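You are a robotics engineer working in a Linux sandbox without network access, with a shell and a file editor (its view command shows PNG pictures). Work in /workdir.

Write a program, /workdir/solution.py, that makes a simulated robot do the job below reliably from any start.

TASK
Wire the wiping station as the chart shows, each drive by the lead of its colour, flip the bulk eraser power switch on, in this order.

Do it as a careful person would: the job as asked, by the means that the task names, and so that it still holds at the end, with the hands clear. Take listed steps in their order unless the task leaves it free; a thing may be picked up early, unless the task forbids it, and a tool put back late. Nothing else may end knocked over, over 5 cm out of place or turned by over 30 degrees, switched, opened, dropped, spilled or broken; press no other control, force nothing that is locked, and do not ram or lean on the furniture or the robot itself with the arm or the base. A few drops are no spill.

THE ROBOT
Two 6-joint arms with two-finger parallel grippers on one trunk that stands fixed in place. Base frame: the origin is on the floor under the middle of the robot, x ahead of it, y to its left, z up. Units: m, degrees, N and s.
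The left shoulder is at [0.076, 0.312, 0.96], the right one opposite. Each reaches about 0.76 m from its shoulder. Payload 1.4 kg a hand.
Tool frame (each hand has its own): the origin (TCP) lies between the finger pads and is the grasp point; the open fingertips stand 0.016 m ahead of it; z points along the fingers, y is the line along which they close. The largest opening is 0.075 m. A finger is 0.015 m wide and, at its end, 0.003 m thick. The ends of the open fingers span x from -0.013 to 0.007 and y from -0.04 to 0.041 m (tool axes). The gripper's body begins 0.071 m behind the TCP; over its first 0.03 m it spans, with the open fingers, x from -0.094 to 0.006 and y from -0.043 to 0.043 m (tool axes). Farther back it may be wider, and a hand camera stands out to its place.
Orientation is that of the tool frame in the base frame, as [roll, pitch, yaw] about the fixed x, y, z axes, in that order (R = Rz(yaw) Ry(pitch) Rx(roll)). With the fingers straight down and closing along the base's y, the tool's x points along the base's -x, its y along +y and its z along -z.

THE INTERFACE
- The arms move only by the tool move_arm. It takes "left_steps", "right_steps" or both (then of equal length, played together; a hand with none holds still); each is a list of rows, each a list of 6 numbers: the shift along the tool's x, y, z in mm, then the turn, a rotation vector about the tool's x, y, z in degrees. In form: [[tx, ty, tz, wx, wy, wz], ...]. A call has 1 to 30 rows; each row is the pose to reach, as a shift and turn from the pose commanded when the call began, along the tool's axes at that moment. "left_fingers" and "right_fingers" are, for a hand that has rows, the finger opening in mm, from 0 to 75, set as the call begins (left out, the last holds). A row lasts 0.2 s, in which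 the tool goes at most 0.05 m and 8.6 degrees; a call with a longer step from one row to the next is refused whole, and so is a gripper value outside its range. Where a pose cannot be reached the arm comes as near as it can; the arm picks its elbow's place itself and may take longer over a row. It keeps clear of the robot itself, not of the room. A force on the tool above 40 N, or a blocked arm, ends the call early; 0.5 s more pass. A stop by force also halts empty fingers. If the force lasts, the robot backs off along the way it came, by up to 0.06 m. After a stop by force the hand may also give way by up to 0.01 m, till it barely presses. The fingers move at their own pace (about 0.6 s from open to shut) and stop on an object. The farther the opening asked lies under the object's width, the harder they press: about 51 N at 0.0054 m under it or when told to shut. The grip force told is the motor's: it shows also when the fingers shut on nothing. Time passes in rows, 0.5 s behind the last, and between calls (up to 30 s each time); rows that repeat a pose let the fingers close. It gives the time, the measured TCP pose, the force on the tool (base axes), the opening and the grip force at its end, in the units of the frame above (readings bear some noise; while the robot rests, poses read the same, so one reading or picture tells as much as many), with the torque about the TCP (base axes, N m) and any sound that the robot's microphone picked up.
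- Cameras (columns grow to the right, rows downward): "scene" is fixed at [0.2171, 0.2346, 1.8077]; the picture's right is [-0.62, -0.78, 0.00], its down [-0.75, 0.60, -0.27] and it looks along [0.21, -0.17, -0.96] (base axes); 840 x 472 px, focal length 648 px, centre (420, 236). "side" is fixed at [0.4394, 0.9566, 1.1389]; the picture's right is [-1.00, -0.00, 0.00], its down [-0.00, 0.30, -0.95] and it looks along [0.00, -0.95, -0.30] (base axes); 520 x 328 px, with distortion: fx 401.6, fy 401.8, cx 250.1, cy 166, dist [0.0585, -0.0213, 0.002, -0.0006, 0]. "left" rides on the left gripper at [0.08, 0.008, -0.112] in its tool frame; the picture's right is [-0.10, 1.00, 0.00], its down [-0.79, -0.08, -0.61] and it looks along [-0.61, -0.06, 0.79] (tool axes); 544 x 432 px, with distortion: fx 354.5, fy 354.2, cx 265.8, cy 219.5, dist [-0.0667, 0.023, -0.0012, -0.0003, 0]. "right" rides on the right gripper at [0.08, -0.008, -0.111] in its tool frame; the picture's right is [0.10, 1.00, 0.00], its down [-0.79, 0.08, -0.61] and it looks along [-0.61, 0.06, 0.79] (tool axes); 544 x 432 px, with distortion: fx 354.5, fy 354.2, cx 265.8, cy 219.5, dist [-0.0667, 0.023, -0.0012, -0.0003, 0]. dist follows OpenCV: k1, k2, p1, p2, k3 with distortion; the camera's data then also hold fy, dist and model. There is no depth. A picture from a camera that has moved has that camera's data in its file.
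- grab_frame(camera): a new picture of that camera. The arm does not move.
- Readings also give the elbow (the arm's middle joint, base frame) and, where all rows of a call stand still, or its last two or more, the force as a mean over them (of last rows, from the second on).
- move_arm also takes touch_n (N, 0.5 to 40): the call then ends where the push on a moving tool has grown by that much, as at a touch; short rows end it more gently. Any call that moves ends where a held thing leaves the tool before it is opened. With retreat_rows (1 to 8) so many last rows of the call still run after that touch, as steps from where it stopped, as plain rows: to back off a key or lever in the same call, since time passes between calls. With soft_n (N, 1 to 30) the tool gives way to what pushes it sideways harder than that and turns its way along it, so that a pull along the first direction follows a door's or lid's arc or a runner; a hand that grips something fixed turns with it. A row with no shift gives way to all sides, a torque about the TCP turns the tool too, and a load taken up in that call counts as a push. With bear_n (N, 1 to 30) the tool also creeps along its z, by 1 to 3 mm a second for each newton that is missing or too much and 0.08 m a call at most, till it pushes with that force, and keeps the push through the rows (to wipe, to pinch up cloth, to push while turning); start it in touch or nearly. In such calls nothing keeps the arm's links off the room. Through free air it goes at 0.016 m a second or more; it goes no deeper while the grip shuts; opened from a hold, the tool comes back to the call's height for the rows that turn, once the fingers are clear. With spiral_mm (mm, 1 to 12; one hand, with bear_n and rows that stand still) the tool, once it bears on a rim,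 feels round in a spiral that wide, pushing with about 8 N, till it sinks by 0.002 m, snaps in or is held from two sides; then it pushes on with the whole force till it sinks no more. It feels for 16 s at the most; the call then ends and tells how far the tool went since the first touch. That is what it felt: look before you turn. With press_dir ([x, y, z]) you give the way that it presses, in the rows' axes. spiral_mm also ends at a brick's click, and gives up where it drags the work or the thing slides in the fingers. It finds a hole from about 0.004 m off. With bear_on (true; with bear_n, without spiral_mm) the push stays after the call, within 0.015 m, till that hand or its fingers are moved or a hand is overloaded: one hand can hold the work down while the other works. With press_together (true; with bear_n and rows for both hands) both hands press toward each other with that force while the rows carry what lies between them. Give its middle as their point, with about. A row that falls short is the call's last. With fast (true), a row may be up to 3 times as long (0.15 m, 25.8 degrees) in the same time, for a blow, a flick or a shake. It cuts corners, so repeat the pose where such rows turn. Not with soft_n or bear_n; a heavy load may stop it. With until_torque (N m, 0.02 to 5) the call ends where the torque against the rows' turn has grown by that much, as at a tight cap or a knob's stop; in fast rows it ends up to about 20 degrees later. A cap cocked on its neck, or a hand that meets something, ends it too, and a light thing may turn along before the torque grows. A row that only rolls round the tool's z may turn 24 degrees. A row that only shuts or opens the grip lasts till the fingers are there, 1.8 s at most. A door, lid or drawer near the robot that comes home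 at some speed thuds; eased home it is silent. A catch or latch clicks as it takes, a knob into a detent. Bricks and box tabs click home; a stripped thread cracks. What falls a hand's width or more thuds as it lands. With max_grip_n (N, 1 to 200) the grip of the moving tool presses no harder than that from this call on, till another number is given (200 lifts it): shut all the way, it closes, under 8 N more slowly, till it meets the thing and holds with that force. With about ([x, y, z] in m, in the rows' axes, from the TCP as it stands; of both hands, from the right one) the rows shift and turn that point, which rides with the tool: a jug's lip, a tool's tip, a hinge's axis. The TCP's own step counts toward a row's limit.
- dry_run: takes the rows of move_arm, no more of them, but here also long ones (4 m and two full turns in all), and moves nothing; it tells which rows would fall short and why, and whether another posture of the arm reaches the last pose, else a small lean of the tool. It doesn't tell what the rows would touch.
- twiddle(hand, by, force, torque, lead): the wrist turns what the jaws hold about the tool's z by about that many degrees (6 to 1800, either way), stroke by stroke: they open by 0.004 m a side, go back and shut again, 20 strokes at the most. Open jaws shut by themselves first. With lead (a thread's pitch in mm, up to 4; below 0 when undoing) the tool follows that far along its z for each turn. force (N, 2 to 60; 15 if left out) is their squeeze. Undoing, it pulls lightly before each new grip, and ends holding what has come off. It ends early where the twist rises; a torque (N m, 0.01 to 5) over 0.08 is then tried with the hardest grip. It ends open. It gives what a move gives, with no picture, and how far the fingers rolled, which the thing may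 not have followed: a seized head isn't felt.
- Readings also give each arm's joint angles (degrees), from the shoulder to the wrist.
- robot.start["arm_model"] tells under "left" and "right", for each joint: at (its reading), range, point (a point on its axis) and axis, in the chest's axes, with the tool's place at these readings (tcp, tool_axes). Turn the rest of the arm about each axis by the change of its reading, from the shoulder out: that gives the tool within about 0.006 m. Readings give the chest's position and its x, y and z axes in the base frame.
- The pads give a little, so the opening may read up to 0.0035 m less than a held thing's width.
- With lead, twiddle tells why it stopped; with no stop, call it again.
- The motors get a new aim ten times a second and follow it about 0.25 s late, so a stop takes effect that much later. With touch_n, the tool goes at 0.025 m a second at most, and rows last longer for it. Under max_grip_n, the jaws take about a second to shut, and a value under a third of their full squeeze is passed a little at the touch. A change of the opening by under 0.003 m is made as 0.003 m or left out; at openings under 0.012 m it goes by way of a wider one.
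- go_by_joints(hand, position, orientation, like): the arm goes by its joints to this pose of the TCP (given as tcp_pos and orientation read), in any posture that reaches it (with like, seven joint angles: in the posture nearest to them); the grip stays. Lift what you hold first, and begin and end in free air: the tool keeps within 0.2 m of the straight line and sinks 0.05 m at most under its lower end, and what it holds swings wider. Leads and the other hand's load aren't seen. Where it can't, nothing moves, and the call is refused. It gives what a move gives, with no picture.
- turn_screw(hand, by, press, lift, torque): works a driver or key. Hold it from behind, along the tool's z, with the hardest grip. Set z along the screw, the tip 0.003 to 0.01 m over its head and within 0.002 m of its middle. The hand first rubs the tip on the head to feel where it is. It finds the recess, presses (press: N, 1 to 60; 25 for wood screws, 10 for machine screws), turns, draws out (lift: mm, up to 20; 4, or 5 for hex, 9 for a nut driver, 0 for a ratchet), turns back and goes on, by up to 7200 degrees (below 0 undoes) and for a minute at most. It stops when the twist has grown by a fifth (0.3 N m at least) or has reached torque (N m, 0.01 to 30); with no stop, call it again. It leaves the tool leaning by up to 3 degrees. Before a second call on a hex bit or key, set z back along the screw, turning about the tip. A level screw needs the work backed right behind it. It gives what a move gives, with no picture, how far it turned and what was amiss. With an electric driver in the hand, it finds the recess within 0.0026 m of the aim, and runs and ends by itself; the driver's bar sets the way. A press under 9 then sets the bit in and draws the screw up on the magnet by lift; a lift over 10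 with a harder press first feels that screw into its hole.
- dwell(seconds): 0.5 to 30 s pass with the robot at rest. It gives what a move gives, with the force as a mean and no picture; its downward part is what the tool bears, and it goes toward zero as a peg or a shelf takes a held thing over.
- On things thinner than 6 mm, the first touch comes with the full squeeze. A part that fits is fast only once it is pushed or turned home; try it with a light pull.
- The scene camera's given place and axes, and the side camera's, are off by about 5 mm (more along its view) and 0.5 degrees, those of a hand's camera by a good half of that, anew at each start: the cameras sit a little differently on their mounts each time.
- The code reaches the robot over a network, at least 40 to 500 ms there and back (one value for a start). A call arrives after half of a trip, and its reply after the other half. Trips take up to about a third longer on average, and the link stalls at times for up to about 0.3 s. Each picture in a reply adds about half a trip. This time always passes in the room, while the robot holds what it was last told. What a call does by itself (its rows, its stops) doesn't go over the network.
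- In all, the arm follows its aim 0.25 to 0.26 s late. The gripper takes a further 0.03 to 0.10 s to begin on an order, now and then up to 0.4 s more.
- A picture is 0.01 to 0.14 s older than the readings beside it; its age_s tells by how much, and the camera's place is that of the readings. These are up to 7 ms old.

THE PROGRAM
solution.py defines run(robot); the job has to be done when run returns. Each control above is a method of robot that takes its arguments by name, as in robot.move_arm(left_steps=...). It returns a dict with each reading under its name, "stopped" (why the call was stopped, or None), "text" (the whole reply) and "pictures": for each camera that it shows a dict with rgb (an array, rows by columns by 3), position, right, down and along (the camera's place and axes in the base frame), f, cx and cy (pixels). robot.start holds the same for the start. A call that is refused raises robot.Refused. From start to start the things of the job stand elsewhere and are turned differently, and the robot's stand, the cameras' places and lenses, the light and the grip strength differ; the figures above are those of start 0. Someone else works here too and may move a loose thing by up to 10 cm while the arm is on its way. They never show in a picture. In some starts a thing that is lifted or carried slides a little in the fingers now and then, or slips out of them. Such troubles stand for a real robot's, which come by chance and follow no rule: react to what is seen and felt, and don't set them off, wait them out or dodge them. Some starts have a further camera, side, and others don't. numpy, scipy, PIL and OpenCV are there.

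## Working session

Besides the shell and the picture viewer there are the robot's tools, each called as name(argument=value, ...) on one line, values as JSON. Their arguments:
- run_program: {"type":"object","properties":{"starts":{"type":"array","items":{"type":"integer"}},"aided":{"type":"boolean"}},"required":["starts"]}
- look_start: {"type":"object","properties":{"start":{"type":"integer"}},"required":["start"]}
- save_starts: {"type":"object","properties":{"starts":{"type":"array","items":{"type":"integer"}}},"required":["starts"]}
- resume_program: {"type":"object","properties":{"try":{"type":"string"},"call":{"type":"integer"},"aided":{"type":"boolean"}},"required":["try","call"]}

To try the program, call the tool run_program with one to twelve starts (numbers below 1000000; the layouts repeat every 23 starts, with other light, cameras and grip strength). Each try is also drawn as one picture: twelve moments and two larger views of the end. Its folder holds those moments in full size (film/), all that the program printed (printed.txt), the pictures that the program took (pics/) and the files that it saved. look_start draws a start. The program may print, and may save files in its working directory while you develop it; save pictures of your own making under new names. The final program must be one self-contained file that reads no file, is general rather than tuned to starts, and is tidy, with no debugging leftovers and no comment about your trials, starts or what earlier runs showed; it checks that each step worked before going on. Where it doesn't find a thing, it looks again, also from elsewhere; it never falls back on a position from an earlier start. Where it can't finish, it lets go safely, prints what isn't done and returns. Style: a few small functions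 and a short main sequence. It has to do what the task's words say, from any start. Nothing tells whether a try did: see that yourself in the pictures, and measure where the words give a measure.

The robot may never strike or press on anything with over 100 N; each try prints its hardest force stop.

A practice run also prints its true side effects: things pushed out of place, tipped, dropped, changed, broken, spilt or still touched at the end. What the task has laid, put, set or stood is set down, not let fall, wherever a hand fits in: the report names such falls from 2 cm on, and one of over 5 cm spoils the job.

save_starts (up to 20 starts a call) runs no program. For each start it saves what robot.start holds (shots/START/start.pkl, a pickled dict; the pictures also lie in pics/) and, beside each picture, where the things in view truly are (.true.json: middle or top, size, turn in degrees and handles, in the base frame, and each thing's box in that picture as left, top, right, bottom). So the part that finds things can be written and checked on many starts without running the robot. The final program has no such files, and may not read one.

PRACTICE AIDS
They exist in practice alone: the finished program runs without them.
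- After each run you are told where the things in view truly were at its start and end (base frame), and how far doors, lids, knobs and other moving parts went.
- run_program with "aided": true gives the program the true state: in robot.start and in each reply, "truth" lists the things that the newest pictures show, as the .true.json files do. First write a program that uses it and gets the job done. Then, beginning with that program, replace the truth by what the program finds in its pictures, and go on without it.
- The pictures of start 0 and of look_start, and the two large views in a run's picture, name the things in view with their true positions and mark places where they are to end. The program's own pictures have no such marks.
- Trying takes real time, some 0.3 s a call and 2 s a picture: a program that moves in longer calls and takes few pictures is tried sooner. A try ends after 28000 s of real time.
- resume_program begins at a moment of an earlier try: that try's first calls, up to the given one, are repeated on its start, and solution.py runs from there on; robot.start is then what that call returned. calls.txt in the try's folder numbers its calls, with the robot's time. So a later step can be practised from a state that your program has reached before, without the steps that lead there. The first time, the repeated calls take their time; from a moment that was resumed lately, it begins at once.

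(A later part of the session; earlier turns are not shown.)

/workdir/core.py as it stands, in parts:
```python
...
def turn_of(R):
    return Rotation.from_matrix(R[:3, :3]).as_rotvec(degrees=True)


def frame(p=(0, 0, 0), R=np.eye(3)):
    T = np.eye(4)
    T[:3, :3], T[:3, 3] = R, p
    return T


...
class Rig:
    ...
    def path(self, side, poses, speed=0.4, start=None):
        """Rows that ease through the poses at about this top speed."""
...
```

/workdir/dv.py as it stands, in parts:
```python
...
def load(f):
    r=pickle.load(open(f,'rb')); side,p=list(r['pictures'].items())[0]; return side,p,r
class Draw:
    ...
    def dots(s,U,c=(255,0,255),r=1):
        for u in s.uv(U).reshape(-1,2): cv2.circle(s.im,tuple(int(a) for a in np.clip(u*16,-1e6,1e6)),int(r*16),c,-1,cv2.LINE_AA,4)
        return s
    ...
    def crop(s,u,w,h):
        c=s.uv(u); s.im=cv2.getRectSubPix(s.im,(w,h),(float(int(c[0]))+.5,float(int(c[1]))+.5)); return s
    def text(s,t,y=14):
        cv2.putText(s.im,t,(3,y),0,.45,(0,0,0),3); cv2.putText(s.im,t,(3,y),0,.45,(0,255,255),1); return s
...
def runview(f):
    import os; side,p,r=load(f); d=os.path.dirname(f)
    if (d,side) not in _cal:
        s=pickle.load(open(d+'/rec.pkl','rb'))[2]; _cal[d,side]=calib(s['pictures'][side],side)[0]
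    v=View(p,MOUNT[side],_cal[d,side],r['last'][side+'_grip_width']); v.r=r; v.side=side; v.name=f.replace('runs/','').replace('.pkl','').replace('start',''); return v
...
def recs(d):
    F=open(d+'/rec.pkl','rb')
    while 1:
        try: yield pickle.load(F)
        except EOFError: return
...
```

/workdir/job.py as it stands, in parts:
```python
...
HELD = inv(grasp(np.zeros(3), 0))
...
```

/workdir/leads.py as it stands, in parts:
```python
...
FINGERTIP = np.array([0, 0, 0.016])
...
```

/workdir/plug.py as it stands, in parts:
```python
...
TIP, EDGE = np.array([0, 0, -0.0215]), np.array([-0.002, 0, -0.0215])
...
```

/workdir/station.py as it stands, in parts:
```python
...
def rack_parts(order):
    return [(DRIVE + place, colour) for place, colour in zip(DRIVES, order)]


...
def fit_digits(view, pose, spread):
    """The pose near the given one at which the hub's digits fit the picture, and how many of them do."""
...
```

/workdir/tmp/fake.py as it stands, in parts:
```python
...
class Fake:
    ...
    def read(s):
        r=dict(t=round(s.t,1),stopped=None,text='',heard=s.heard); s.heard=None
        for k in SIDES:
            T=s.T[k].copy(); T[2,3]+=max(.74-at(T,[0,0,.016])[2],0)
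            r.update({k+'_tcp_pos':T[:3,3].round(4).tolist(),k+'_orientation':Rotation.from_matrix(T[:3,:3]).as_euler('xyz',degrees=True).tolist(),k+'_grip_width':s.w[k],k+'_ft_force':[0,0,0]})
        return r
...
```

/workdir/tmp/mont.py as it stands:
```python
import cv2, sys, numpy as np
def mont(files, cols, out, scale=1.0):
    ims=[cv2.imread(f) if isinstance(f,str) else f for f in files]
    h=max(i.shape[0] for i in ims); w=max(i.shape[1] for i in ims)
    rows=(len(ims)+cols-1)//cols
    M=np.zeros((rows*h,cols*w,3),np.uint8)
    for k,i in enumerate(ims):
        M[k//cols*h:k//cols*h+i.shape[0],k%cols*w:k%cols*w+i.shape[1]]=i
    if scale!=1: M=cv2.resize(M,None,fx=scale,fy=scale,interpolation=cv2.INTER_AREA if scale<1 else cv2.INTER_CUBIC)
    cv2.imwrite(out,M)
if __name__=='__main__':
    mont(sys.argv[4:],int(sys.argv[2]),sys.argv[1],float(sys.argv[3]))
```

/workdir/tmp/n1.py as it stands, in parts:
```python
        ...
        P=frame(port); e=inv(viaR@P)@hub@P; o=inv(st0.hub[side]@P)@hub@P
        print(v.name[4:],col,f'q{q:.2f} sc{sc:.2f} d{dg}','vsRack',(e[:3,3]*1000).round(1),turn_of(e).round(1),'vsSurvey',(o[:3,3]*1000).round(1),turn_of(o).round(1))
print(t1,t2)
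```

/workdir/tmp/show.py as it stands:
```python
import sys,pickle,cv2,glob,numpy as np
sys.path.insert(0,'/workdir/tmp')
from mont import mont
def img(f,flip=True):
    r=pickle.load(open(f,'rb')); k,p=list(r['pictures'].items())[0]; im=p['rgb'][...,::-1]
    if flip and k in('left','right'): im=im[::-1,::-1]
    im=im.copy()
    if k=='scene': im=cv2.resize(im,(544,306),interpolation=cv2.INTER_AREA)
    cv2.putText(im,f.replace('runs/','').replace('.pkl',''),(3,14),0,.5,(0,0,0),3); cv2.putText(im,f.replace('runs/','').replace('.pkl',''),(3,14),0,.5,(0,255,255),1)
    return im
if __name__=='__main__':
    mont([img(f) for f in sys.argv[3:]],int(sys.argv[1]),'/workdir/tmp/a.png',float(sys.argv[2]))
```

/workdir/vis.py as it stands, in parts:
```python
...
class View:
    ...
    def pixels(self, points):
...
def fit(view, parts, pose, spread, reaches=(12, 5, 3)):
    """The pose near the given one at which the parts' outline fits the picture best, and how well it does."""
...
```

```bash
cd /workdir && python3 - <<'EOF'
import re
s=open('tmp/n1.py').read()
s=s.replace("""        print(v.name[4:],col,f'q{q:.2f} sc{sc:.2f} d{dg}','vsRack',(e[:3,3]*1000).round(1),turn_of(e).round(1),'vsSurvey',(o[:3,3]*1000).round(1),turn_of(o).round(1))""",
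"""        tip=at(v.hand@HELD,TIP)
        print(v.name[4:],col,f'q{q:.2f} sc{sc:.2f} d{dg}','dig',(at(inv(hub@P),tip)*1000).round(1),'rack',(at(inv(viaR@P),tip)*1000).round(1),turn_of(e).round(1),turn_of(inv(hub)@v.hand@HELD).round(1))""")
open('tmp/n2.py','w').write(s)
EOF
python3 tmp/n2.py 0 1 2 3 5 6 | tr -s ' ' | sed 's/\[ /[/g' | cut -c1-150; grep -h SEAT runs/021_start{0,3,5,6}/log.txt
```

```text
0/p087_rhubnear yellow q0.99 sc0.77 d4 dig [-45.9 -2.8 26.6] rack [-48.2 -3.5 27.3] [0.3 -0.1 1. ] [0. 1.4 1.7]
0/p089_rhubnear yellow q0.99 sc0.74 d3 dig [9.1 -2.8 18.3] rack [7.5 -2.6 19.1] [0.3 -0.3 0.8] [1.3 -0.5 -0.2]
0/p091_rhubland yellow q1.01 sc0.63 d3 dig [5.6 -2.9 -0.5] rack [3. -2.3 0.9] [0.3 -0.3 1.3] [-0.4 0.3 -0.3]
0/p093_rhubland yellow q0.98 sc0.63 d2 dig [13.3 2.4 -0.6] rack [10.9 4.1 1. ] [0.4 -0.2 2. ] [-0.2 0.2 -1. ]
0/p095_rhubland yellow q1.02 sc0.62 d2 dig [11.2 -2.1 -0.7] rack [8.1 -0.6 1. ] [0.5 -0.5 2.1] [-0.6 -0.7 -1.6]
0/p097_rhubdrag yellow q1.00 sc0.61 d3 dig [2.2 -1.5 -0.7] rack [-1.1 -0.7 0.9] [0.3 -0.5 1.7] [-0.1 -0.2 -0.9]
0/p099_rhubland yellow q1.00 sc0.62 d2 dig [9.3 0.2 -0.7] rack [6.5 1.7 0.8] [0.4 -0.5 2.2] [-0.3 -0.3 -1.4]
0/p101_rhubdrag yellow q0.98 sc0.59 d3 dig [4.1 0.3 -0.8] rack [0.6 1.3 0.9] [0.3 -0.4 1.7] [-0.2 -0.6 -1.1]
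0/p103_rhubland yellow q0.98 sc0.62 d2 dig [9.1 -1.1 -0.7] rack [6.3 -0.3 0.8] [0.3 -0.3 1.3] [-0.4 0.1 -0.5]
0/p105_rhubdrag yellow q1.06 sc0.60 d3 dig [5.9 -0.6 -0.7] rack [3.6 0.2 0.7] [0.2 -0.6 0.9] [-0.4 -0.8 -0.9]
0/p107_rhubnear yellow q0.95 sc0.76 d3 dig [-34.8 5.6 24.9] rack [-37.7 5.2 25.9] [0.5 -0.3 1.3] [-1.1 0.6 0. ]
0/p109_rhubnear yellow q1.02 sc0.76 d3 dig [9. -4.7 27.7] rack [7.6 -4.5 28.8] [0.3 -0.2 0.6] [-0.1 -0.3 -0.9]
0/p111_rhubland yellow q1.03 sc0.61 d2 dig [9. -1.3 -0.8] rack [6.3 -0.4 0.6] [0.3 -0.4 1.3] [-0.3 0.2 -1. ]
0/p113_rhubland yellow q1.04 sc0.62 d3 dig [5.9 -1.5 -0.7] rack [3.2 -0.6 0.6] [0.3 -0.4 1.3] [-0.8 0.4 -0.9]
0/p115_rhubland yellow q0.97 sc0.60 d3 dig [6.4 0.9 -0.8] rack [3.5 1.9 0.7] [0.3 -0.3 1.3] [-0.3 0.3 -0.9]
0/p117_rhubdrag yellow q1.01 sc0.56 d3 dig [-0.2 1.5 -0.8] rack [-3.1 2.4 0.7] [0.2 -0.5 1.1] [0.4 -1.2 -1.4]
0/p119_rhubland yellow q0.97 sc0.62 d3 dig [2.5 0.2 -0.8] rack [-0. 0.9 0.6] [0.3 -0.4 1.1] [-0.3 0.3 -0.2]
0/p121_rhubdrag yellow q1.03 sc0.54 d3 dig [-1.3 -0.6 -4.2] rack [-4.1 0.1 -2.9] [0.2 -0.5 1.1] [-1.2 -0.1 -0.9]
0/p123_rhubseat yellow q1.02 sc0.52 d3 dig [-1.3 -0.6 -5.6] rack [-4. -0.1 -4.6] [0.1 -0.2 1.3] [-0.2 -0.8 -1. ]
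0/p125_rhubseat yellow q1.05 sc0.49 d2 dig [6.6 -4. -9.9] rack [-3.7 -0.1 -8.8] [0.4 -0.7 3.5] [0.7 -1.2 -3.4]
3/p077_rhubnear white q1.00 sc0.75 d4 dig [-42.4 4.6 38. ] rack [-41.4 4.4 37.7] [-0. 0.1 0.2] [0.5 -0.5 -0.4]
3/p079_rhubnear white q0.96 sc0.66 d3 dig [-4.1 -0.2 14.7] rack [-3.4 0.1 14.4] [0. 0.4 0.1] [0.2 0.4 -0.6]
3/p081_rhubland white q0.95 sc0.55 d3 dig [4.2 6.5 -1.5] rack [4. 6.1 -1.7] [-0.2 -0.1 -0.9] [1.1 0. 1.1]
3/p083_rhubland white q1.03 sc0.52 d3 dig [-1.6 1. -2. ] rack [-1.6 1. -2. ] [-0.1 0.2 -0.7] [0.6 -0. 0.4]
3/p085_rhubland white q1.00 sc0.50 d3 dig [-2.7 1.7 -1.7] rack [-2.7 1.7 -1.7] [-0. 0.2 -0.4] [0.9 -0. 0.1]
3/p087_rhubdrag white q0.95 sc0.48 d3 dig [-3.7 1.5 -1.8] rack [-3.2 1.8 -1.9] [0. -0. -0.4] [1.7 -1. -1. ]
3/p089_rhubland white q0.95 sc0.50 d3 dig [-2.3 4.6 -1.7] rack [-2.4 4.6 -1.6] [-0.1 0.2 -0.3] [0.9 0.1 0.2]
3/p091_rhubdrag white q0.94 sc0.46 d3 dig [-4. 4.4 -1.7] rack [-3.4 4.5 -1.6] [-0. 0.1 -0.3] [2.3 -1.2 -0.8]
3/p093_rhubland white q1.01 sc0.50 d3 dig [-2.5 5.4 -1.7] rack [-2.3 5.1 -1.8] [-0.1 0. -0.2] [0.8 0. 0.6]
3/p095_rhubdrag white q0.94 sc0.47 d3 dig [-3.4 5.3 -1.8] rack [-3.5 5.2 -1.6] [-0.1 0.1 -0.8] [2.2 -1.2 0. ]
3/p097_rhubnear white q1.00 sc0.73 d4 dig [-43.2 10.7 36.3] rack [-42.5 10.6 36.1] [-0. 0.1 0.2] [1. 0. 0.4]
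3/p099_rhubnear white q0.93 sc0.68 d3 dig [-9.1 -2.4 18.5] rack [-8.7 -2.3 18.2] [0. 0.3 -0. ] [0. 0.5 -0.8]
3/p101_rhubland white q0.99 sc0.57 d3 dig [4.2 4.5 -1.6] rack [4.6 4.4 -1.7] [-0.1 0. -0.4] [0.8 0. 0.6]
3/p103_rhubland white q1.02 sc0.51 d3 dig [-2. 0. -3.3] rack [-2. 0.6 -3.2] [0. 0.3 -0.2] [0.6 0.3 -0.4]
3/p105_rhubland white q1.01 sc0.50 d3 dig [-1.4 0.8 -2.3] rack [-1.9 1.1 -2.1] [-0. 0.3 -0.9] [0.5 0.2 0.1]
3/p107_rhubland white q0.94 sc0.51 d3 dig [-0.2 5. -1.8] rack [-0. 5.2 -1.7] [-0. 0.1 0. ] [0.7 0.1 -0.1]
3/p109_rhubland white q0.95 sc0.53 d3 dig [-0.9 5. -1.8] rack [-0.1 4.8 -1.7] [-0. 0.2 0.3] [0.7 0.1 -0.1]
3/p111_rhubdrag white q0.95 sc0.46 d3 dig [-2.8 5.2 -1.9] rack [-3.1 5.1 -1.9] [-0.1 -0.1 -0.7] [1.6 -1. -0.5]
3/p113_rhubnear white q0.94 sc0.70 d4 dig [-42. 0.3 22.4] rack [-41.1 -0.3 22.1] [0. 0.1 0.2] [0.9 0.2 0.7]
3/p115_rhubnear white q0.94 sc0.65 d3 dig [-7.1 -0.8 10.5] rack [-6.5 -0.6 10.2] [0. 0.4 -0.2] [0.3 0.3 -0.1]
3/p117_rhubland white q0.96 sc0.56 d3 dig [6.8 5.1 -1.7] rack [6.7 4.8 -1.6] [-0.1 0.2 -0.6] [1.1 -0.2 0.7]
3/p119_rhubland white q1.00 sc0.53 d3 dig [-2. -0.5 -3.7] rack [-2.1 -0. -3.7] [0.1 0.1 -0.1] [0.6 0.2 -0.3]
3/p121_rhubseat white q1.03 sc0.46 d3 dig [1.5 0.9 -10.3] rack [-1.7 -0.1 -10.2] [-0.1 0.3 -1.8] [1. -0.5 1.6]
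5/p068_rhubnear white q0.93 sc0.81 d3 dig [-45.4 -7.4 45.8] rack [-45.1 -7.3 46.6] [0.1 0.2 0.2] [0.1 -0.3 -1.2]
5/p070_rhubnear white q0.87 sc0.79 d3 dig [-0.9 -6.4 17.7] rack [-1.1 -6.3 18.3] [-0. -0.2 -0.1] [-0.1 0.3 -0.9]
5/p072_rhubland white q0.88 sc0.74 d3 dig [2.4 -3.4 0.8] rack [3.1 -2.6 1.8] [0.1 -0.1 0.4] [-0.3 0.1 -1.2]
5/p074_rhubland white q0.93 sc0.74 d3 dig [2.1 -1.9 0.8] rack [3.1 -1. 1.4] [0.1 -0.4 0.5] [-0.4 0.1 -1.3]
5/p076_rhubland white q0.92 sc0.72 d3 dig [1.7 -1.2 0.8] rack [2.7 -0.4 1.4] [0.1 -0.4 0.5] [-0.5 0.3 -1.3]
5/p078_rhubland white q0.95 sc0.73 d3 dig [2.5 0.2 0.8] rack [3.5 1. 1.8] [0.1 -0.1 0.5] [-0.4 0.2 -1.3]
5/p080_rhubdrag white q0.93 sc0.70 d3 dig [-3.1 -0.2 -2.1] rack [-3.5 0.2 -1.1] [0. -0.3 -0.4] [0.4 -0.4 -1.1]
5/p082_rhubseat white q0.93 sc0.74 d3 dig [-1.4 0.2 -8.1] rack [-2.9 -0.3 -7.2] [-0. -0. -1.] [0. -0.6 0.6]
5/p139_lhubnear orange q1.02 sc0.78 d5 dig [-36.1 -4.9 37. ] rack [-36.8 -4.8 37.6] [-0. -0.2 -0.1] [-0.3 0.5 -1.6]
5/p141_lhubnear orange q0.94 sc0.82 d4 dig [-1.5 5.3 19.4] rack [-2. 5.3 19.7] [-0. -0.4 -0. ] [0.5 0.5 0.9]
5/p143_lhubland orange q0.93 sc0.79 d4 dig [5. 2.4 0.1] rack [4.4 2.4 0.9] [-0.1 -0.5 -0.1] [0.3 0.5 0.3]
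5/p145_lhubland orange q0.92 sc0.78 d4 dig [6.9 -0.1 0.1] rack [6.3 -0.1 0.8] [-0.1 -0.5 -0.3] [0.3 0.4 0.3]
5/p147_lhubdrag orange q0.90 sc0.74 d5 dig [-0.3 0.4 -4.3] rack [-1.4 0.5 -3.5] [-0.1 -0.6 -0.2] [-0. 0.1 0.6]
5/p149_lhubseat orange q0.89 sc0.74 d5 dig [0. 0.4 -8.3] rack [-1.2 0.5 -7.6] [-0. -0.3 0.1] [-0.1 -0.9 0.2]
6/p073_rhubnear yellow q0.94 sc0.81 d3 dig [-40.8 -2.9 42.8] rack [-42.1 -3.4 43.7] [0.1 0.2 0.4] [0.5 -0.8 -0.5]
6/p075_rhubnear yellow q0.87 sc0.80 d3 dig [5. -6.9 22. ] rack [3.1 -7.1 22.5] [0.1 -0. 0.5] [-0.3 -0.3 -0.8]
6/p077_rhubland yellow q0.86 sc0.81 d3 dig [6.8 -3.1 -0.4] rack [4. -2. 1.1] [0.3 0.1 0.8] [-0.2 0.2 -0.6]
6/p079_rhubland yellow q0.87 sc0.79 d2 dig [8.4 0.9 -0.4] rack [6. 1.8 1.1] [0.2 0.1 0.4] [0. 0.1 -0.2]
6/p081_rhubdrag yellow q0.88 sc0.80 d2 dig [2.6 1.9 -0.4] rack [-0.6 2.1 1.1] [0.1 -0.1 0.5] [0.3 -1. -1. ]
6/p083_rhubland yellow q0.87 sc0.78 d2 dig [5.2 1.3 -0.4] rack [1. 1.7 0.5] [0.2 -0.2 0.8] [-0.1 0.1 0.2]
6/p085_rhubdrag yellow q0.89 sc0.78 d2 dig [2.9 1.9 -0.4] rack [-0.7 2.4 1. ] [0.2 -0.1 0.6] [0.5 -0.9 -1.1]
6/p087_rhubland yellow q0.87 sc0.79 d2 dig [8.3 0.5 -0.4] rack [4.8 0.6 0.8] [0.2 -0. 0.6] [0.1 0.1 -0. ]
6/p089_rhubdrag yellow q0.88 sc0.79 d2 dig [3.1 1.2 -0.6] rack [-0.4 1.8 0.8] [0.3 -0.2 0.7] [0.5 -0.8 -1. ]
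6/p091_rhubland yellow q0.86 sc0.79 d2 dig [6.4 0.6 -0.5] rack [2.6 0.8 0.7] [0.3 -0.1 1. ] [-0.1 0. -0.2]
6/p093_rhubdrag yellow q0.88 sc0.79 d2 dig [5.1 0.9 -0.4] rack [2.1 1.6 1.3] [0.2 0. 0.4] [0.7 -1.3 -1.1]
6/p095_rhubnear yellow q0.89 sc0.81 d3 dig [-35.9 10.4 29.1] rack [-40. 9.9 30.5] [0.1 0.4 0.9] [-0. 0.4 0.4]
6/p097_rhubnear yellow q0.86 sc0.78 d3 dig [6.7 -5.7 22.5] rack [3. -5.9 23.2] [0.1 0.2 0.9] [-0.4 -0.2 -0.5]
6/p099_rhubland yellow q0.89 sc0.78 d2 dig [5. 1.1 -0.5] rack [-0.1 1.6 0.5] [0.1 -0.1 0.5] [0.1 0.1 0.6]
6/p101_rhubland yellow q0.86 sc0.80 d2 dig [13.4 2.6 -0.8] rack [5.3 3.3 0.5] [0.2 -0.2 1.4] [0.1 -0.3 0.4]
6/p103_rhubland yellow q0.85 sc0.79 d2 dig [11.4 1.9 -0.6] rack [5. 2.3 0.6] [0.1 -0.2 1.1] [0.3 -0.4 0.3]
6/p105_rhubdrag yellow q0.84 sc0.77 d2 dig [6.4 2.2 -0.6] rack [-1.3 2.2 0.4] [0.2 -0.4 1.2] [1.1 -1.3 -0.3]
6/p107_rhubland yellow q0.87 sc0.78 d2 dig [9.7 1. -0.6] rack [3.9 1.5 0.6] [0.2 -0.2 0.9] [0.2 -0.3 0.5]
6/p109_rhubdrag yellow q0.84 sc0.79 d2 dig [5.6 1.4 -0.7] rack [-1.5 1.6 0.7] [0.1 -0.1 1. ] [0.7 -1.4 -0.3]
6/p111_rhubland yellow q0.86 sc0.78 d2 dig [8.6 2.1 -0.6] rack [2.5 2.6 -0.1] [0.1 -0.4 1.1] [0.2 0.1 0.7]
6/p113_rhubdrag yellow q0.85 sc0.76 d2 dig [5.1 2.4 -0.6] rack [-1.7 2.7 0.4] [0.1 -0.3 1.2] [0.8 -1.1 -0.3]
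6/p115_rhubnear yellow q0.85 sc0.80 d3 dig [-32.1 -3.2 17.6] rack [-36.6 -3.6 18.6] [-0. 0.3 0.9] [-0.4 0.5 0.9]
6/p117_rhubnear yellow q0.79 sc0.80 d2 dig [6.6 -0.1 17.3] rack [1.6 0. 18.1] [0. 0.1 0.6] [0.1 -0.4 0.5]
6/p119_rhubland yellow q0.86 sc0.76 d2 dig [3.7 -0.3 -2.7] rack [-3.9 -0. -1. ] [0. 0.3 1.1] [0.1 0.2 1.2]
6/p121_rhubland yellow q0.86 sc0.78 d1 dig [5.6 -1. -3.4] rack [-3.5 0. -1.8] [0.1 0. 1.3] [-1.6 1. 1.9]
6/p123_rhubland yellow q0.86 sc0.80 d2 dig [5.9 -1.2 -4.1] rack [-3.1 -0.1 -2.4] [0. -0.1 1.3] [-2.8 1.6 2.3]
6/p125_rhubseat yellow q0.89 sc0.66 d1 dig [1.7 -0.2 -9. ] rack [-3.1 -0.2 -8.1] [0.1 0.3 1.3] [0.1 0.2 1. ]
0.06010007858276367 0.09389400482177734
SEAT 18 snap
SEAT 18 
SEAT 23 snap
SEAT 18 snap
SEAT 18 snap
SEAT 18 snap
SEAT 18 snap
SEAT 18 snap
SEAT 18 snap
SEAT 18 snap
SEAT 18 snap
```

```bash
cd /workdir && ls runs/021_start{3,5,6}/p*{switch,done}*.pkl | tr '\n' ' '; grep -h "^switch" runs/021_start{3,5,6}/log.txt; python3 tmp/show.py 4 0.75 $(ls runs/021_start5/p*switch*.pkl | sed -n '2p;5p;7p;8p') $(ls runs/021_start6/p*switch*.pkl | sed -n '2p;5p;7p;8p') && echo ok
```

```text
runs/021_start3/p126_sdone.pkl runs/021_start3/p128_rswitch.pkl runs/021_start3/p130_rswitch.pkl runs/021_start3/p132_rswitch.pkl runs/021_start3/p134_rswitch.pkl runs/021_start3/p136_rswitch.pkl runs/021_start3/p138_rswitch.pkl runs/021_start3/p140_rswitch.pkl runs/021_start3/p142_rswitch.pkl runs/021_start5/p087_sdone.pkl runs/021_start5/p154_sdone.pkl runs/021_start5/p156_rswitch.pkl runs/021_start5/p158_rswitch.pkl runs/021_start5/p160_rswitch.pkl runs/021_start5/p162_rswitch.pkl runs/021_start5/p164_rswitch.pkl runs/021_start5/p166_rswitch.pkl runs/021_start5/p168_rswitch.pkl runs/021_start5/p170_rswitch.pkl runs/021_start6/p130_sdone.pkl runs/021_start6/p132_rswitch.pkl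 runs/021_start6/p134_rswitch.pkl runs/021_start6/p136_rswitch.pkl runs/021_start6/p138_rswitch.pkl runs/021_start6/p140_rswitch.pkl runs/021_start6/p142_rswitch.pkl runs/021_start6/p144_rswitch.pkl runs/021_start6/p146_rswitch.pkl switch (1.0, np.int64(0))
switch -0.01 [-0.017  -0.0017  0.0076] 
switch 0 [-0.0153 -0.0013  0.0047] 
switch 0.008 [-0.0117 -0.0012  0.0031] 
switch 0.016 [-0.0057 -0.0007  0.0027] 
switch 0.024 [ 0.0045 -0.      0.0002] click
switch (0.8438121676445007, np.int64(3))
switch -0.01 [-0.0214 -0.0034  0.0028] 
switch 0 [-0.0195 -0.0031  0.0012] 
switch 0.008 [-0.0122 -0.0027 -0.0008] 
switch 0.016 [-0.0059 -0.0033 -0.0038] 
switch 0.024 [ 0.005  -0.0015  0.0019] click
switch (0.87955641746521, np.int64(3))
switch -0.01 [-0.0205 -0.0017  0.0024] 
switch 0 [-0.0181 -0.002   0.002 ] 
switch 0.008 [-0.0107 -0.0016 -0.0003] 
switch 0.016 [-0.0053 -0.0002 -0.0023] 
switch 0.024 [0.0056 0.0013 0.0043] 
ok
```

View /workdir/tmp/a.png

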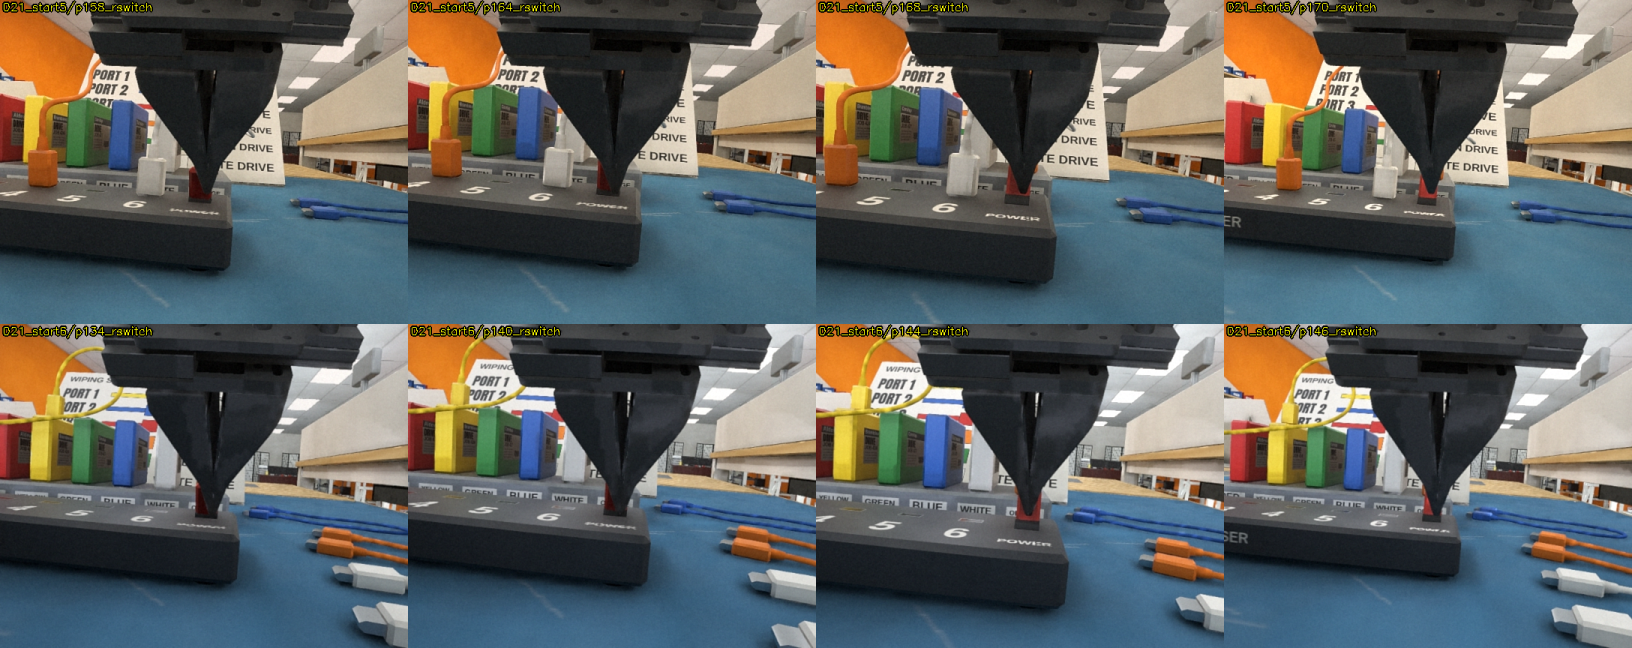

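```bash
cd /workdir && cat > tmp/n3.py <<'EOF'
import sys; sys.path.insert(0,'/workdir')
from dv import *
from job import *
for s in range(8):
    print(s,[(n,name[:4],r.get('heard')) for n,(name,k,r) in enumerate(recs(f'runs/021_start{s}')) if r.get('heard') or 'heard' in r.get('text','').lower()])
ims=[]
for s in (3,5,6):
    d=f'runs/021_start{s}'; st=pickle.load(open(sorted(glob.glob(d+'/c*both.pkl'))[0],'rb'))[1][0]
    rel=inv(st.rack['right'])@st.hub['right']
    for f in np.array(sorted(glob.glob(d+'/p*switch*.pkl')))[[0,1,4,5,6,7]]:
        v=runview(str(f)); rack,q=fit(v,rack_parts(st.drives),st.rack['right'],[.008]*3+[2]*3,(40,20,8,3)); hub=rack@rel
        tip=at(inv(hub)@v.hand,FINGERTIP)-SWITCH
        D=Draw(v,3,0.8); D.dots(v.pixels(at(hub,[SWITCH,SWITCH*[1,1,0],SWITCH+[0,0,.009]]))); D.crop(v.pixels(at(hub,SWITCH)),260,260).text(f'{v.name[4:10]} q{q:.2f} {(tip*1000).round(0)}'); ims.append(D.im)
mont(ims,6,'tmp/a.png',1)
EOF
python3 tmp/n3.py; tail -12 runs/021_start6/calls.txt | cut -c1-200; cat runs/021_start6/printed.txt | tail
```

```text
0 [(79, 'move', 'snap'), (124, 'move', 'snap')]
1 []
2 []
3 [(69, 'move', 'snap'), (120, 'move', 'snap'), (139, 'move', 'click')]
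4 [(63, 'move', 'snap')]
5 [(59, 'move', 'snap'), (81, 'move', 'snap'), (131, 'move', 'snap'), (148, 'move', 'snap'), (167, 'move', 'click')]
6 [(65, 'move', 'snap'), (124, 'move', 'snap')]
7 [(76, 'move', 'snap')]
136 203.7 s grab_frame
137 204.6 s move_arm
138 204.8 s grab_frame
139 205.8 s move_arm
140 205.9 s grab_frame
141 206.8 s move_arm
142 207.0 s grab_frame
143 207.9 s move_arm
144 208.1 s grab_frame
145 209.2 s move_arm
146 209.4 s grab_frame
147 211.3 s move_arm
```

View /workdir/tmp/a.png

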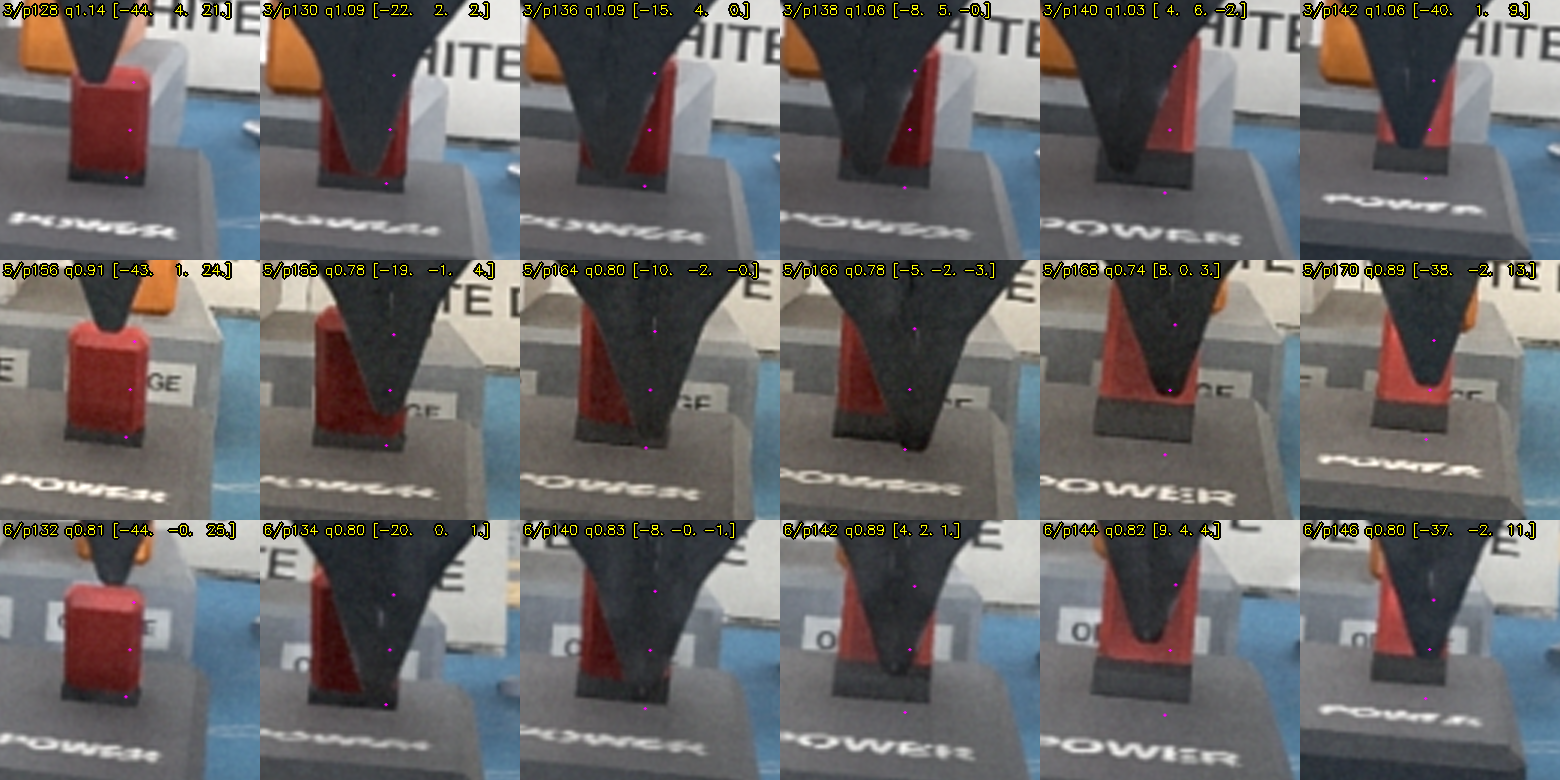

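```bash
cd /workdir && python3 - <<'EOF'
import sys,pickle,glob,cv2,numpy as np
sys.path.insert(0,'tmp')
from mont import mont
ims=[]
for f in sorted(glob.glob('runs/021_start*/p*sdone.pkl')):
    p=pickle.load(open(f,'rb'))['pictures']['scene']
    d=np.array([.55,.04,.82])-p['position']; z=d@p['along']; u=(p['cx']+p['f']*d@p['right']/z,p['cy']+p['f']*d@p['down']/z)
    im=cv2.resize(cv2.getRectSubPix(p['rgb'][...,::-1].copy(),(260,220),tuple(map(float,u))),None,fx=2,fy=2,interpolation=cv2.INTER_CUBIC)
    cv2.putText(im,f[5:],(3,14),0,.5,(0,255,255),1); ims.append(im)
mont(ims,3,'tmp/a.png',1)
EOF
cat tmp/i7.py; python3 tmp/i7.py | tail -32
```

```text
import sys; sys.path.insert(0,'/workdir')
from dv import *
from job import *
import re
np.set_printoptions(precision=1,suppress=True,linewidth=170,floatmode='fixed')
for n in range(8):
    d=f'runs/021_start{n}'; L=open(d+'/log.txt').read().split('\n'); C=commands(d)
    last=None; out={}
    for i,l in enumerate(L):
        m=re.match(r'\s+#(\d+) move t=\S+ \S+ (\w):',l)
        if m: k,side=int(m.group(1)),{'l':'left','r':'right'}[m.group(2)]
        if l.startswith('  hang'): p=np.array(re.search(r'\[(.*?)\]',l).group(1).split(),float)
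        if l.startswith('CAUGHT'):
            T=posed(C[k-1][1],side); e=at(inv(T@HELD),p)*1000
            print(n,side[0],'w',l.split()[1],'high',l.split()[2],'pred',e,'cmd',at(inv(C[k-1][0][side][-1]@HELD),p)*1000)
        if l.startswith('   held'): h=l
        if 'depths' in l and len(re.search(r'\[(.*?)\]',l).group(1).split())==2 and ' land' in L[i-1] : print('      ->',side[0],L[i-1].split()[0],h.strip(),l.split('miss')[0].strip())
3 r w 0.0163 high 1.9 pred [-1.2 -0.5  2.0] cmd [-4.0  0.0 -3.0]
      -> l drive held [-0.   0.  -3.1] depths [4.5  4.35]
      -> r hub held [-0.   0.   1.9] depths [7.2  4.35]
      -> r hub held [-0.   0.   1.9] depths [ 6.6 -5.1]
      -> r hub held [-0.   0.   1.9] depths [ 5.85 -6.75]
4 r w 0.0161 high -1.5 pred [-0.7  0.4  2.3] cmd [-4.0  0.0 -3.0]
4 l w 0.0161 high -3.5 pred [-2.3 -1.0 -0.8] cmd [-4.0  0.0 -3.0]
      -> l drive held [-0.   0.  -3.3] depths [1.2  1.05]
      -> r hub held [-0.   0.  -1.3] depths [0.9 9. ]
      -> r hub held [-0.   0.  -1.3] depths [-5.7 -3. ]
      -> r hub held [-0.   0.  -1.1] depths [-8.4  -6.45]
5 l w 0.0161 high -2.7 pred [-0.9  0.5  1.5] cmd [-4.0  0.0 -3.0]
5 r w 0.0163 high -0.3 pred [-1.3 -0.7  1.2] cmd [-4.0 -0.0 -3.0]
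      -> r hub held [-0.   0.  -0.3] depths [2.55 2.85]
5 l w 0.0161 high -0.5 pred [-1.5  0.3  3.6] cmd [-4.0  0.0 -1.4]
5 r w 0.0161 high -4.5 pred [-2.9  0.0  0.4] cmd [-4.0  0.0 -2.8]
      -> r drive held [-0.   0.  -4.3] depths [3.  2.7]
      -> l hub held [ 0.   0.  -0.5] depths [-1.5  -1.65]
6 r w 0.0163 high -0.1 pred [-1.9 -0.8  0.2] cmd [-4.0  0.0 -3.0]
6 l w 0.0163 high -1.1 pred [-1.9  0.5 -0.4] cmd [-4.0  0.0 -3.0]
      -> l drive held [-0.   0.  -0.9] depths [-0.6 -2.4]
      -> r hub held [-0.   0.  -0.1] depths [-3.15 -1.5 ]
      -> r hub held [-0.   0.   0.1] depths [-7.95 -5.25]
      -> r hub held [-0.   0.   0.1] depths [-9. -9.]
7 l w 0.0164 high -1.3 pred [-0.9  1.2  1.2] cmd [-4.0 -0.1 -3.0]
7 r w 0.0259 high -3.9 pred [-3.1 -1.9 -0.2] cmd [-4.0  0.0 -3.0]
7 r w 0.0259 high 10.1 pred [-3.7 -1.0  2.3] cmd [-4.0 -0.0 -0.7]
7 r w 0.0154 high 1.9 pred [-2.4 -1.9 -0.3] cmd [-4.0  0.0 -4.2]
      -> l drive held [-0.   0.  -1.3] depths [4.8 4.8]
      -> r hub held [-0.   0.   1.9] depths [9. 9.]
      -> r hub held [0.  0.  2.9] depths [9. 9.]
      -> r hub held [0.  0.  3.5] depths [9. 9.]
```

View /workdir/tmp/a.png

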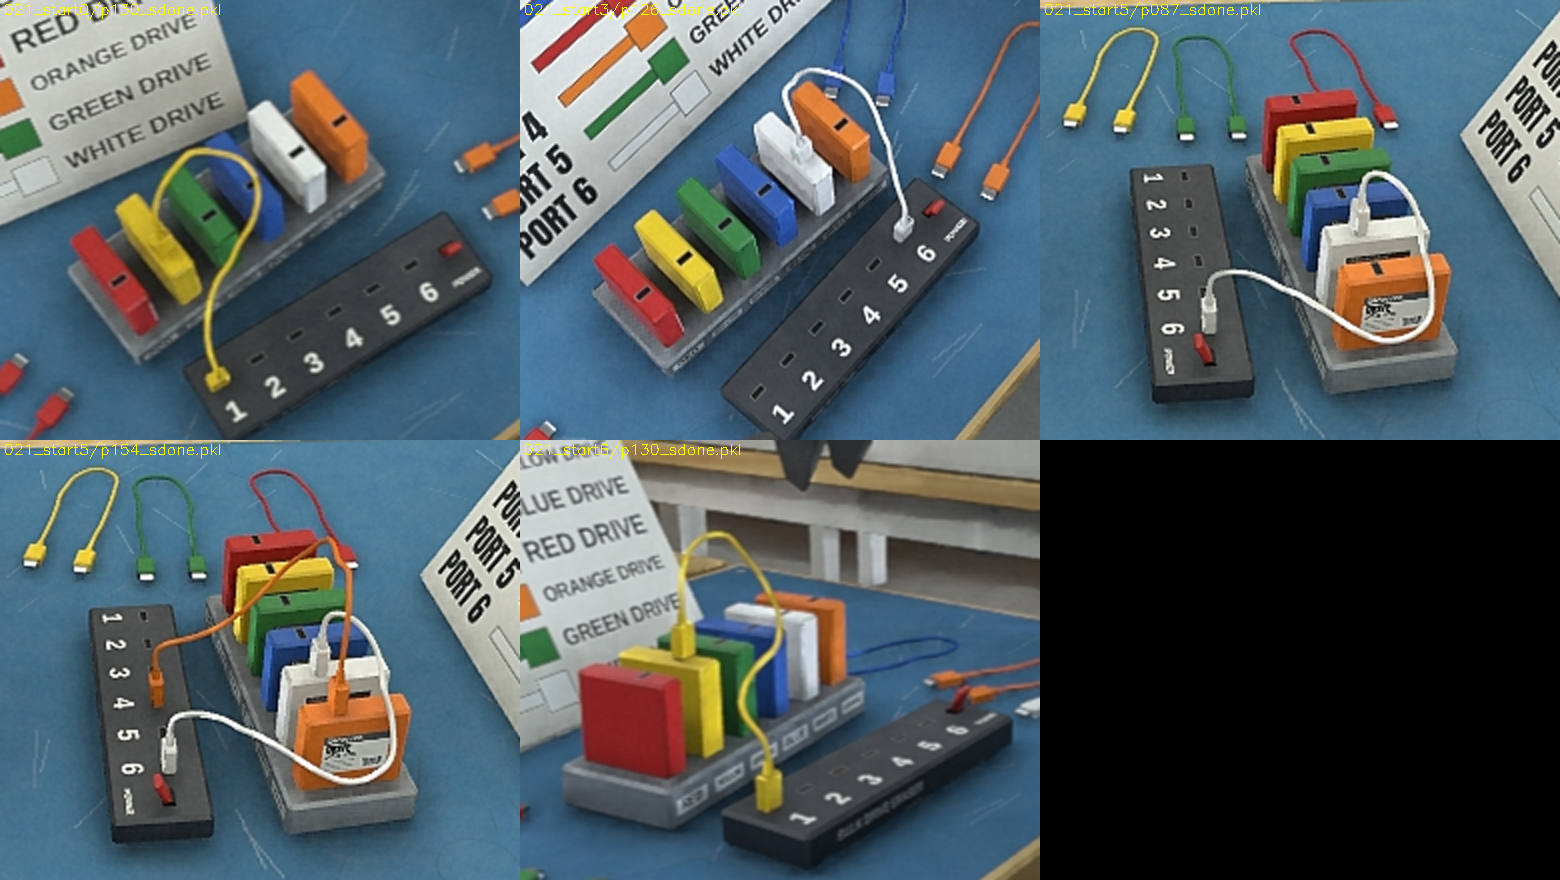

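```bash
cd /workdir && cat > tmp/n4.py <<'EOF'
import sys; sys.path.insert(0,'/workdir')
from dv import *
from job import *
np.set_printoptions(precision=1,suppress=True,linewidth=170,floatmode='fixed')
SP=[[0.0015,0.0005,0.002,0.2,0.2,0.2],[0.001,0.0002,0.002,0.1,0.1,0.1]]
for s in (0,3,4,5,6):
    d=f'runs/021_start{s}'
    cks=sorted(glob.glob(d+'/c*both.pkl')); st0=pickle.load(open(cks[0],'rb'))[1][0]
    rels={k:inv(st0.rack[k])@st0.hub[k] for k in SIDES}; e=inv(rels['left'])@rels['right']; print(s,'L vs R',e[:3,3]*1000,turn_of(e))
    rows={}
    for f in sorted(glob.glob(d+'/p*hub[lds]*.pkl')):
        n=int(f.split('/p')[1][:3]); ck=[c for c in cks if int(c.split('/c')[1][:3])<n][-1]
        dd,(st,col,_)=pickle.load(open(ck,'rb'))
        v=runview(f); side=v.side; P=frame(PORTS[st.ports.index(col)])
        rack,q=fit(v,rack_parts(st.drives),st0.rack[side],[.008]*3+[2]*3,(40,20,8,3))
        H=[rack@rels[side]]+[fit_digits(v,rack@rels[side],sp)[0] for sp in SP]
        m=np.array([at(inv(h@P)@v.hand@HELD,TIP) for h in H])*1000
        rows.setdefault(col,[]).append((v.name[4:],m))
    for col,R in rows.items():
        Z=np.array([m[:,2] for _,m in R]); top=np.median(Z,0); on=abs(Z[:,0]-top[0])<1
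        print('  ',col,'z top',top,'sd',Z[on].std(0).round(2).tolist())
        for (nm,m),o in zip(R,on):
            if not o: print('      ',nm,*m)
EOF
python3 tmp/n4.py
```

```text
0 L vs R [ 0.1  0.0 -0.0] [ 0.0 -0.0  0.1]
   yellow z top [ 0.7 -0.2 -0.2] sd [0.15, 0.11, 0.1]
       0/p121_rhubdrag [-4.1  0.1 -2.9] [-2.8 -0.0 -3.7] [-3.0  0.1 -3.7]
       0/p123_rhubseat [-4.0 -0.1 -4.6] [-2.9  0.0 -5.3] [-3.0 -0.0 -5.3]
       0/p125_rhubseat [-3.7 -0.1 -8.8] [-1.7 -0.1 -8.7] [-1.9 -0.1 -8.7]
3 L vs R [ 0.1  0.2 -0.7] [-0.0 -0.0 -0.1]
   white z top [-1.7 -1.8 -1.8] sd [0.16, 0.21, 0.23]
       3/p103_rhubland [-2.0  0.6 -3.2] [-2.0  0.1 -3.5] [-1.6  0.3 -3.6]
       3/p119_rhubland [-2.1 -0.0 -3.7] [-1.9 -0.5 -3.8] [-1.5 -0.3 -3.9]
       3/p121_rhubseat [ -1.7  -0.1 -10.2] [ -1.1  -0.2 -10.2] [ -1.1  -0.2 -10.2]
4 L vs R [ 0.3  0.1 -0.4] [-0.0 -0.0  0.1]
   yellow z top [1.3 1.0 1.1] sd [0.37, 0.16, 0.12]
       4/p075_rhubland [-1.8  0.8 -0.2] [ 0.1  0.5 -0.5] [-0.7  0.7 -0.3]
       4/p087_rhubseat [-10.7   3.2   5.6] [-8.8  2.8  5.0] [-9.4  3.0  5.1]
5 L vs R [ 0.0  0.1 -0.3] [ 0.0 -0.0  0.1]
   white z top [1.4 0.7 0.6] sd [0.2, 0.07, 0.07]
       5/p080_rhubdrag [-3.5  0.2 -1.1] [-3.5 -0.3 -1.9] [-3.1 -0.1 -2.0]
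       5/p082_rhubseat [-2.9 -0.3 -7.2] [-2.8 -0.4 -7.9] [-2.8 -0.4 -8.0]
   orange z top [-1.4 -1.8 -1.8] sd [nan, nan, nan]
       5/p143_lhubland [4.4 2.4 0.9] [4.9 2.3 0.4] [4.9 2.4 0.4]
       5/p145_lhubland [ 6.3 -0.1  0.8] [ 6.7 -0.2  0.4] [ 6.7 -0.2  0.4]
       5/p147_lhubdrag [-1.4  0.5 -3.5] [-0.3  0.4 -4.0] [-0.3  0.4 -4.0]
       5/p149_lhubseat [-1.2  0.5 -7.6] [ 0.0  0.4 -8.1] [-0.0  0.4 -8.1]
6 L vs R [-0.5 -0.0  0.8] [0.0 0.0 0.0]
   yellow z top [ 0.6 -0.2  0.1] sd [0.33, 0.09, 0.29]
       6/p119_rhubland [-3.9 -0.0 -1.0] [ 1.0  0.3 -2.4] [ 0.5  0.2 -2.3]
       6/p121_rhubland [-3.5  0.0 -1.8] [ 1.4  0.1 -2.6] [-0.9  0.1 -2.2]
       6/p123_rhubland [-3.1 -0.1 -2.4] [ 1.3 -0.0 -3.1] [-0.5  0.1 -2.7]
       6/p125_rhubseat [-3.1 -0.2 -8.1] [-1.1  0.7 -8.7] [-1.1  0.1 -8.7]
numpy/_core/_methods.py:222: RuntimeWarning: Degrees of freedom <= 0 for slice
  ret = _var(a, axis=axis, dtype=dtype, out=out, ddof=ddof,
numpy/_core/_methods.py:180: RuntimeWarning: invalid value encountered in divide
  arrmean = um.true_divide(arrmean, div, out=arrmean,
numpy/_core/_methods.py:211: RuntimeWarning: invalid value encountered in divide
  ret = um.true_divide(
```

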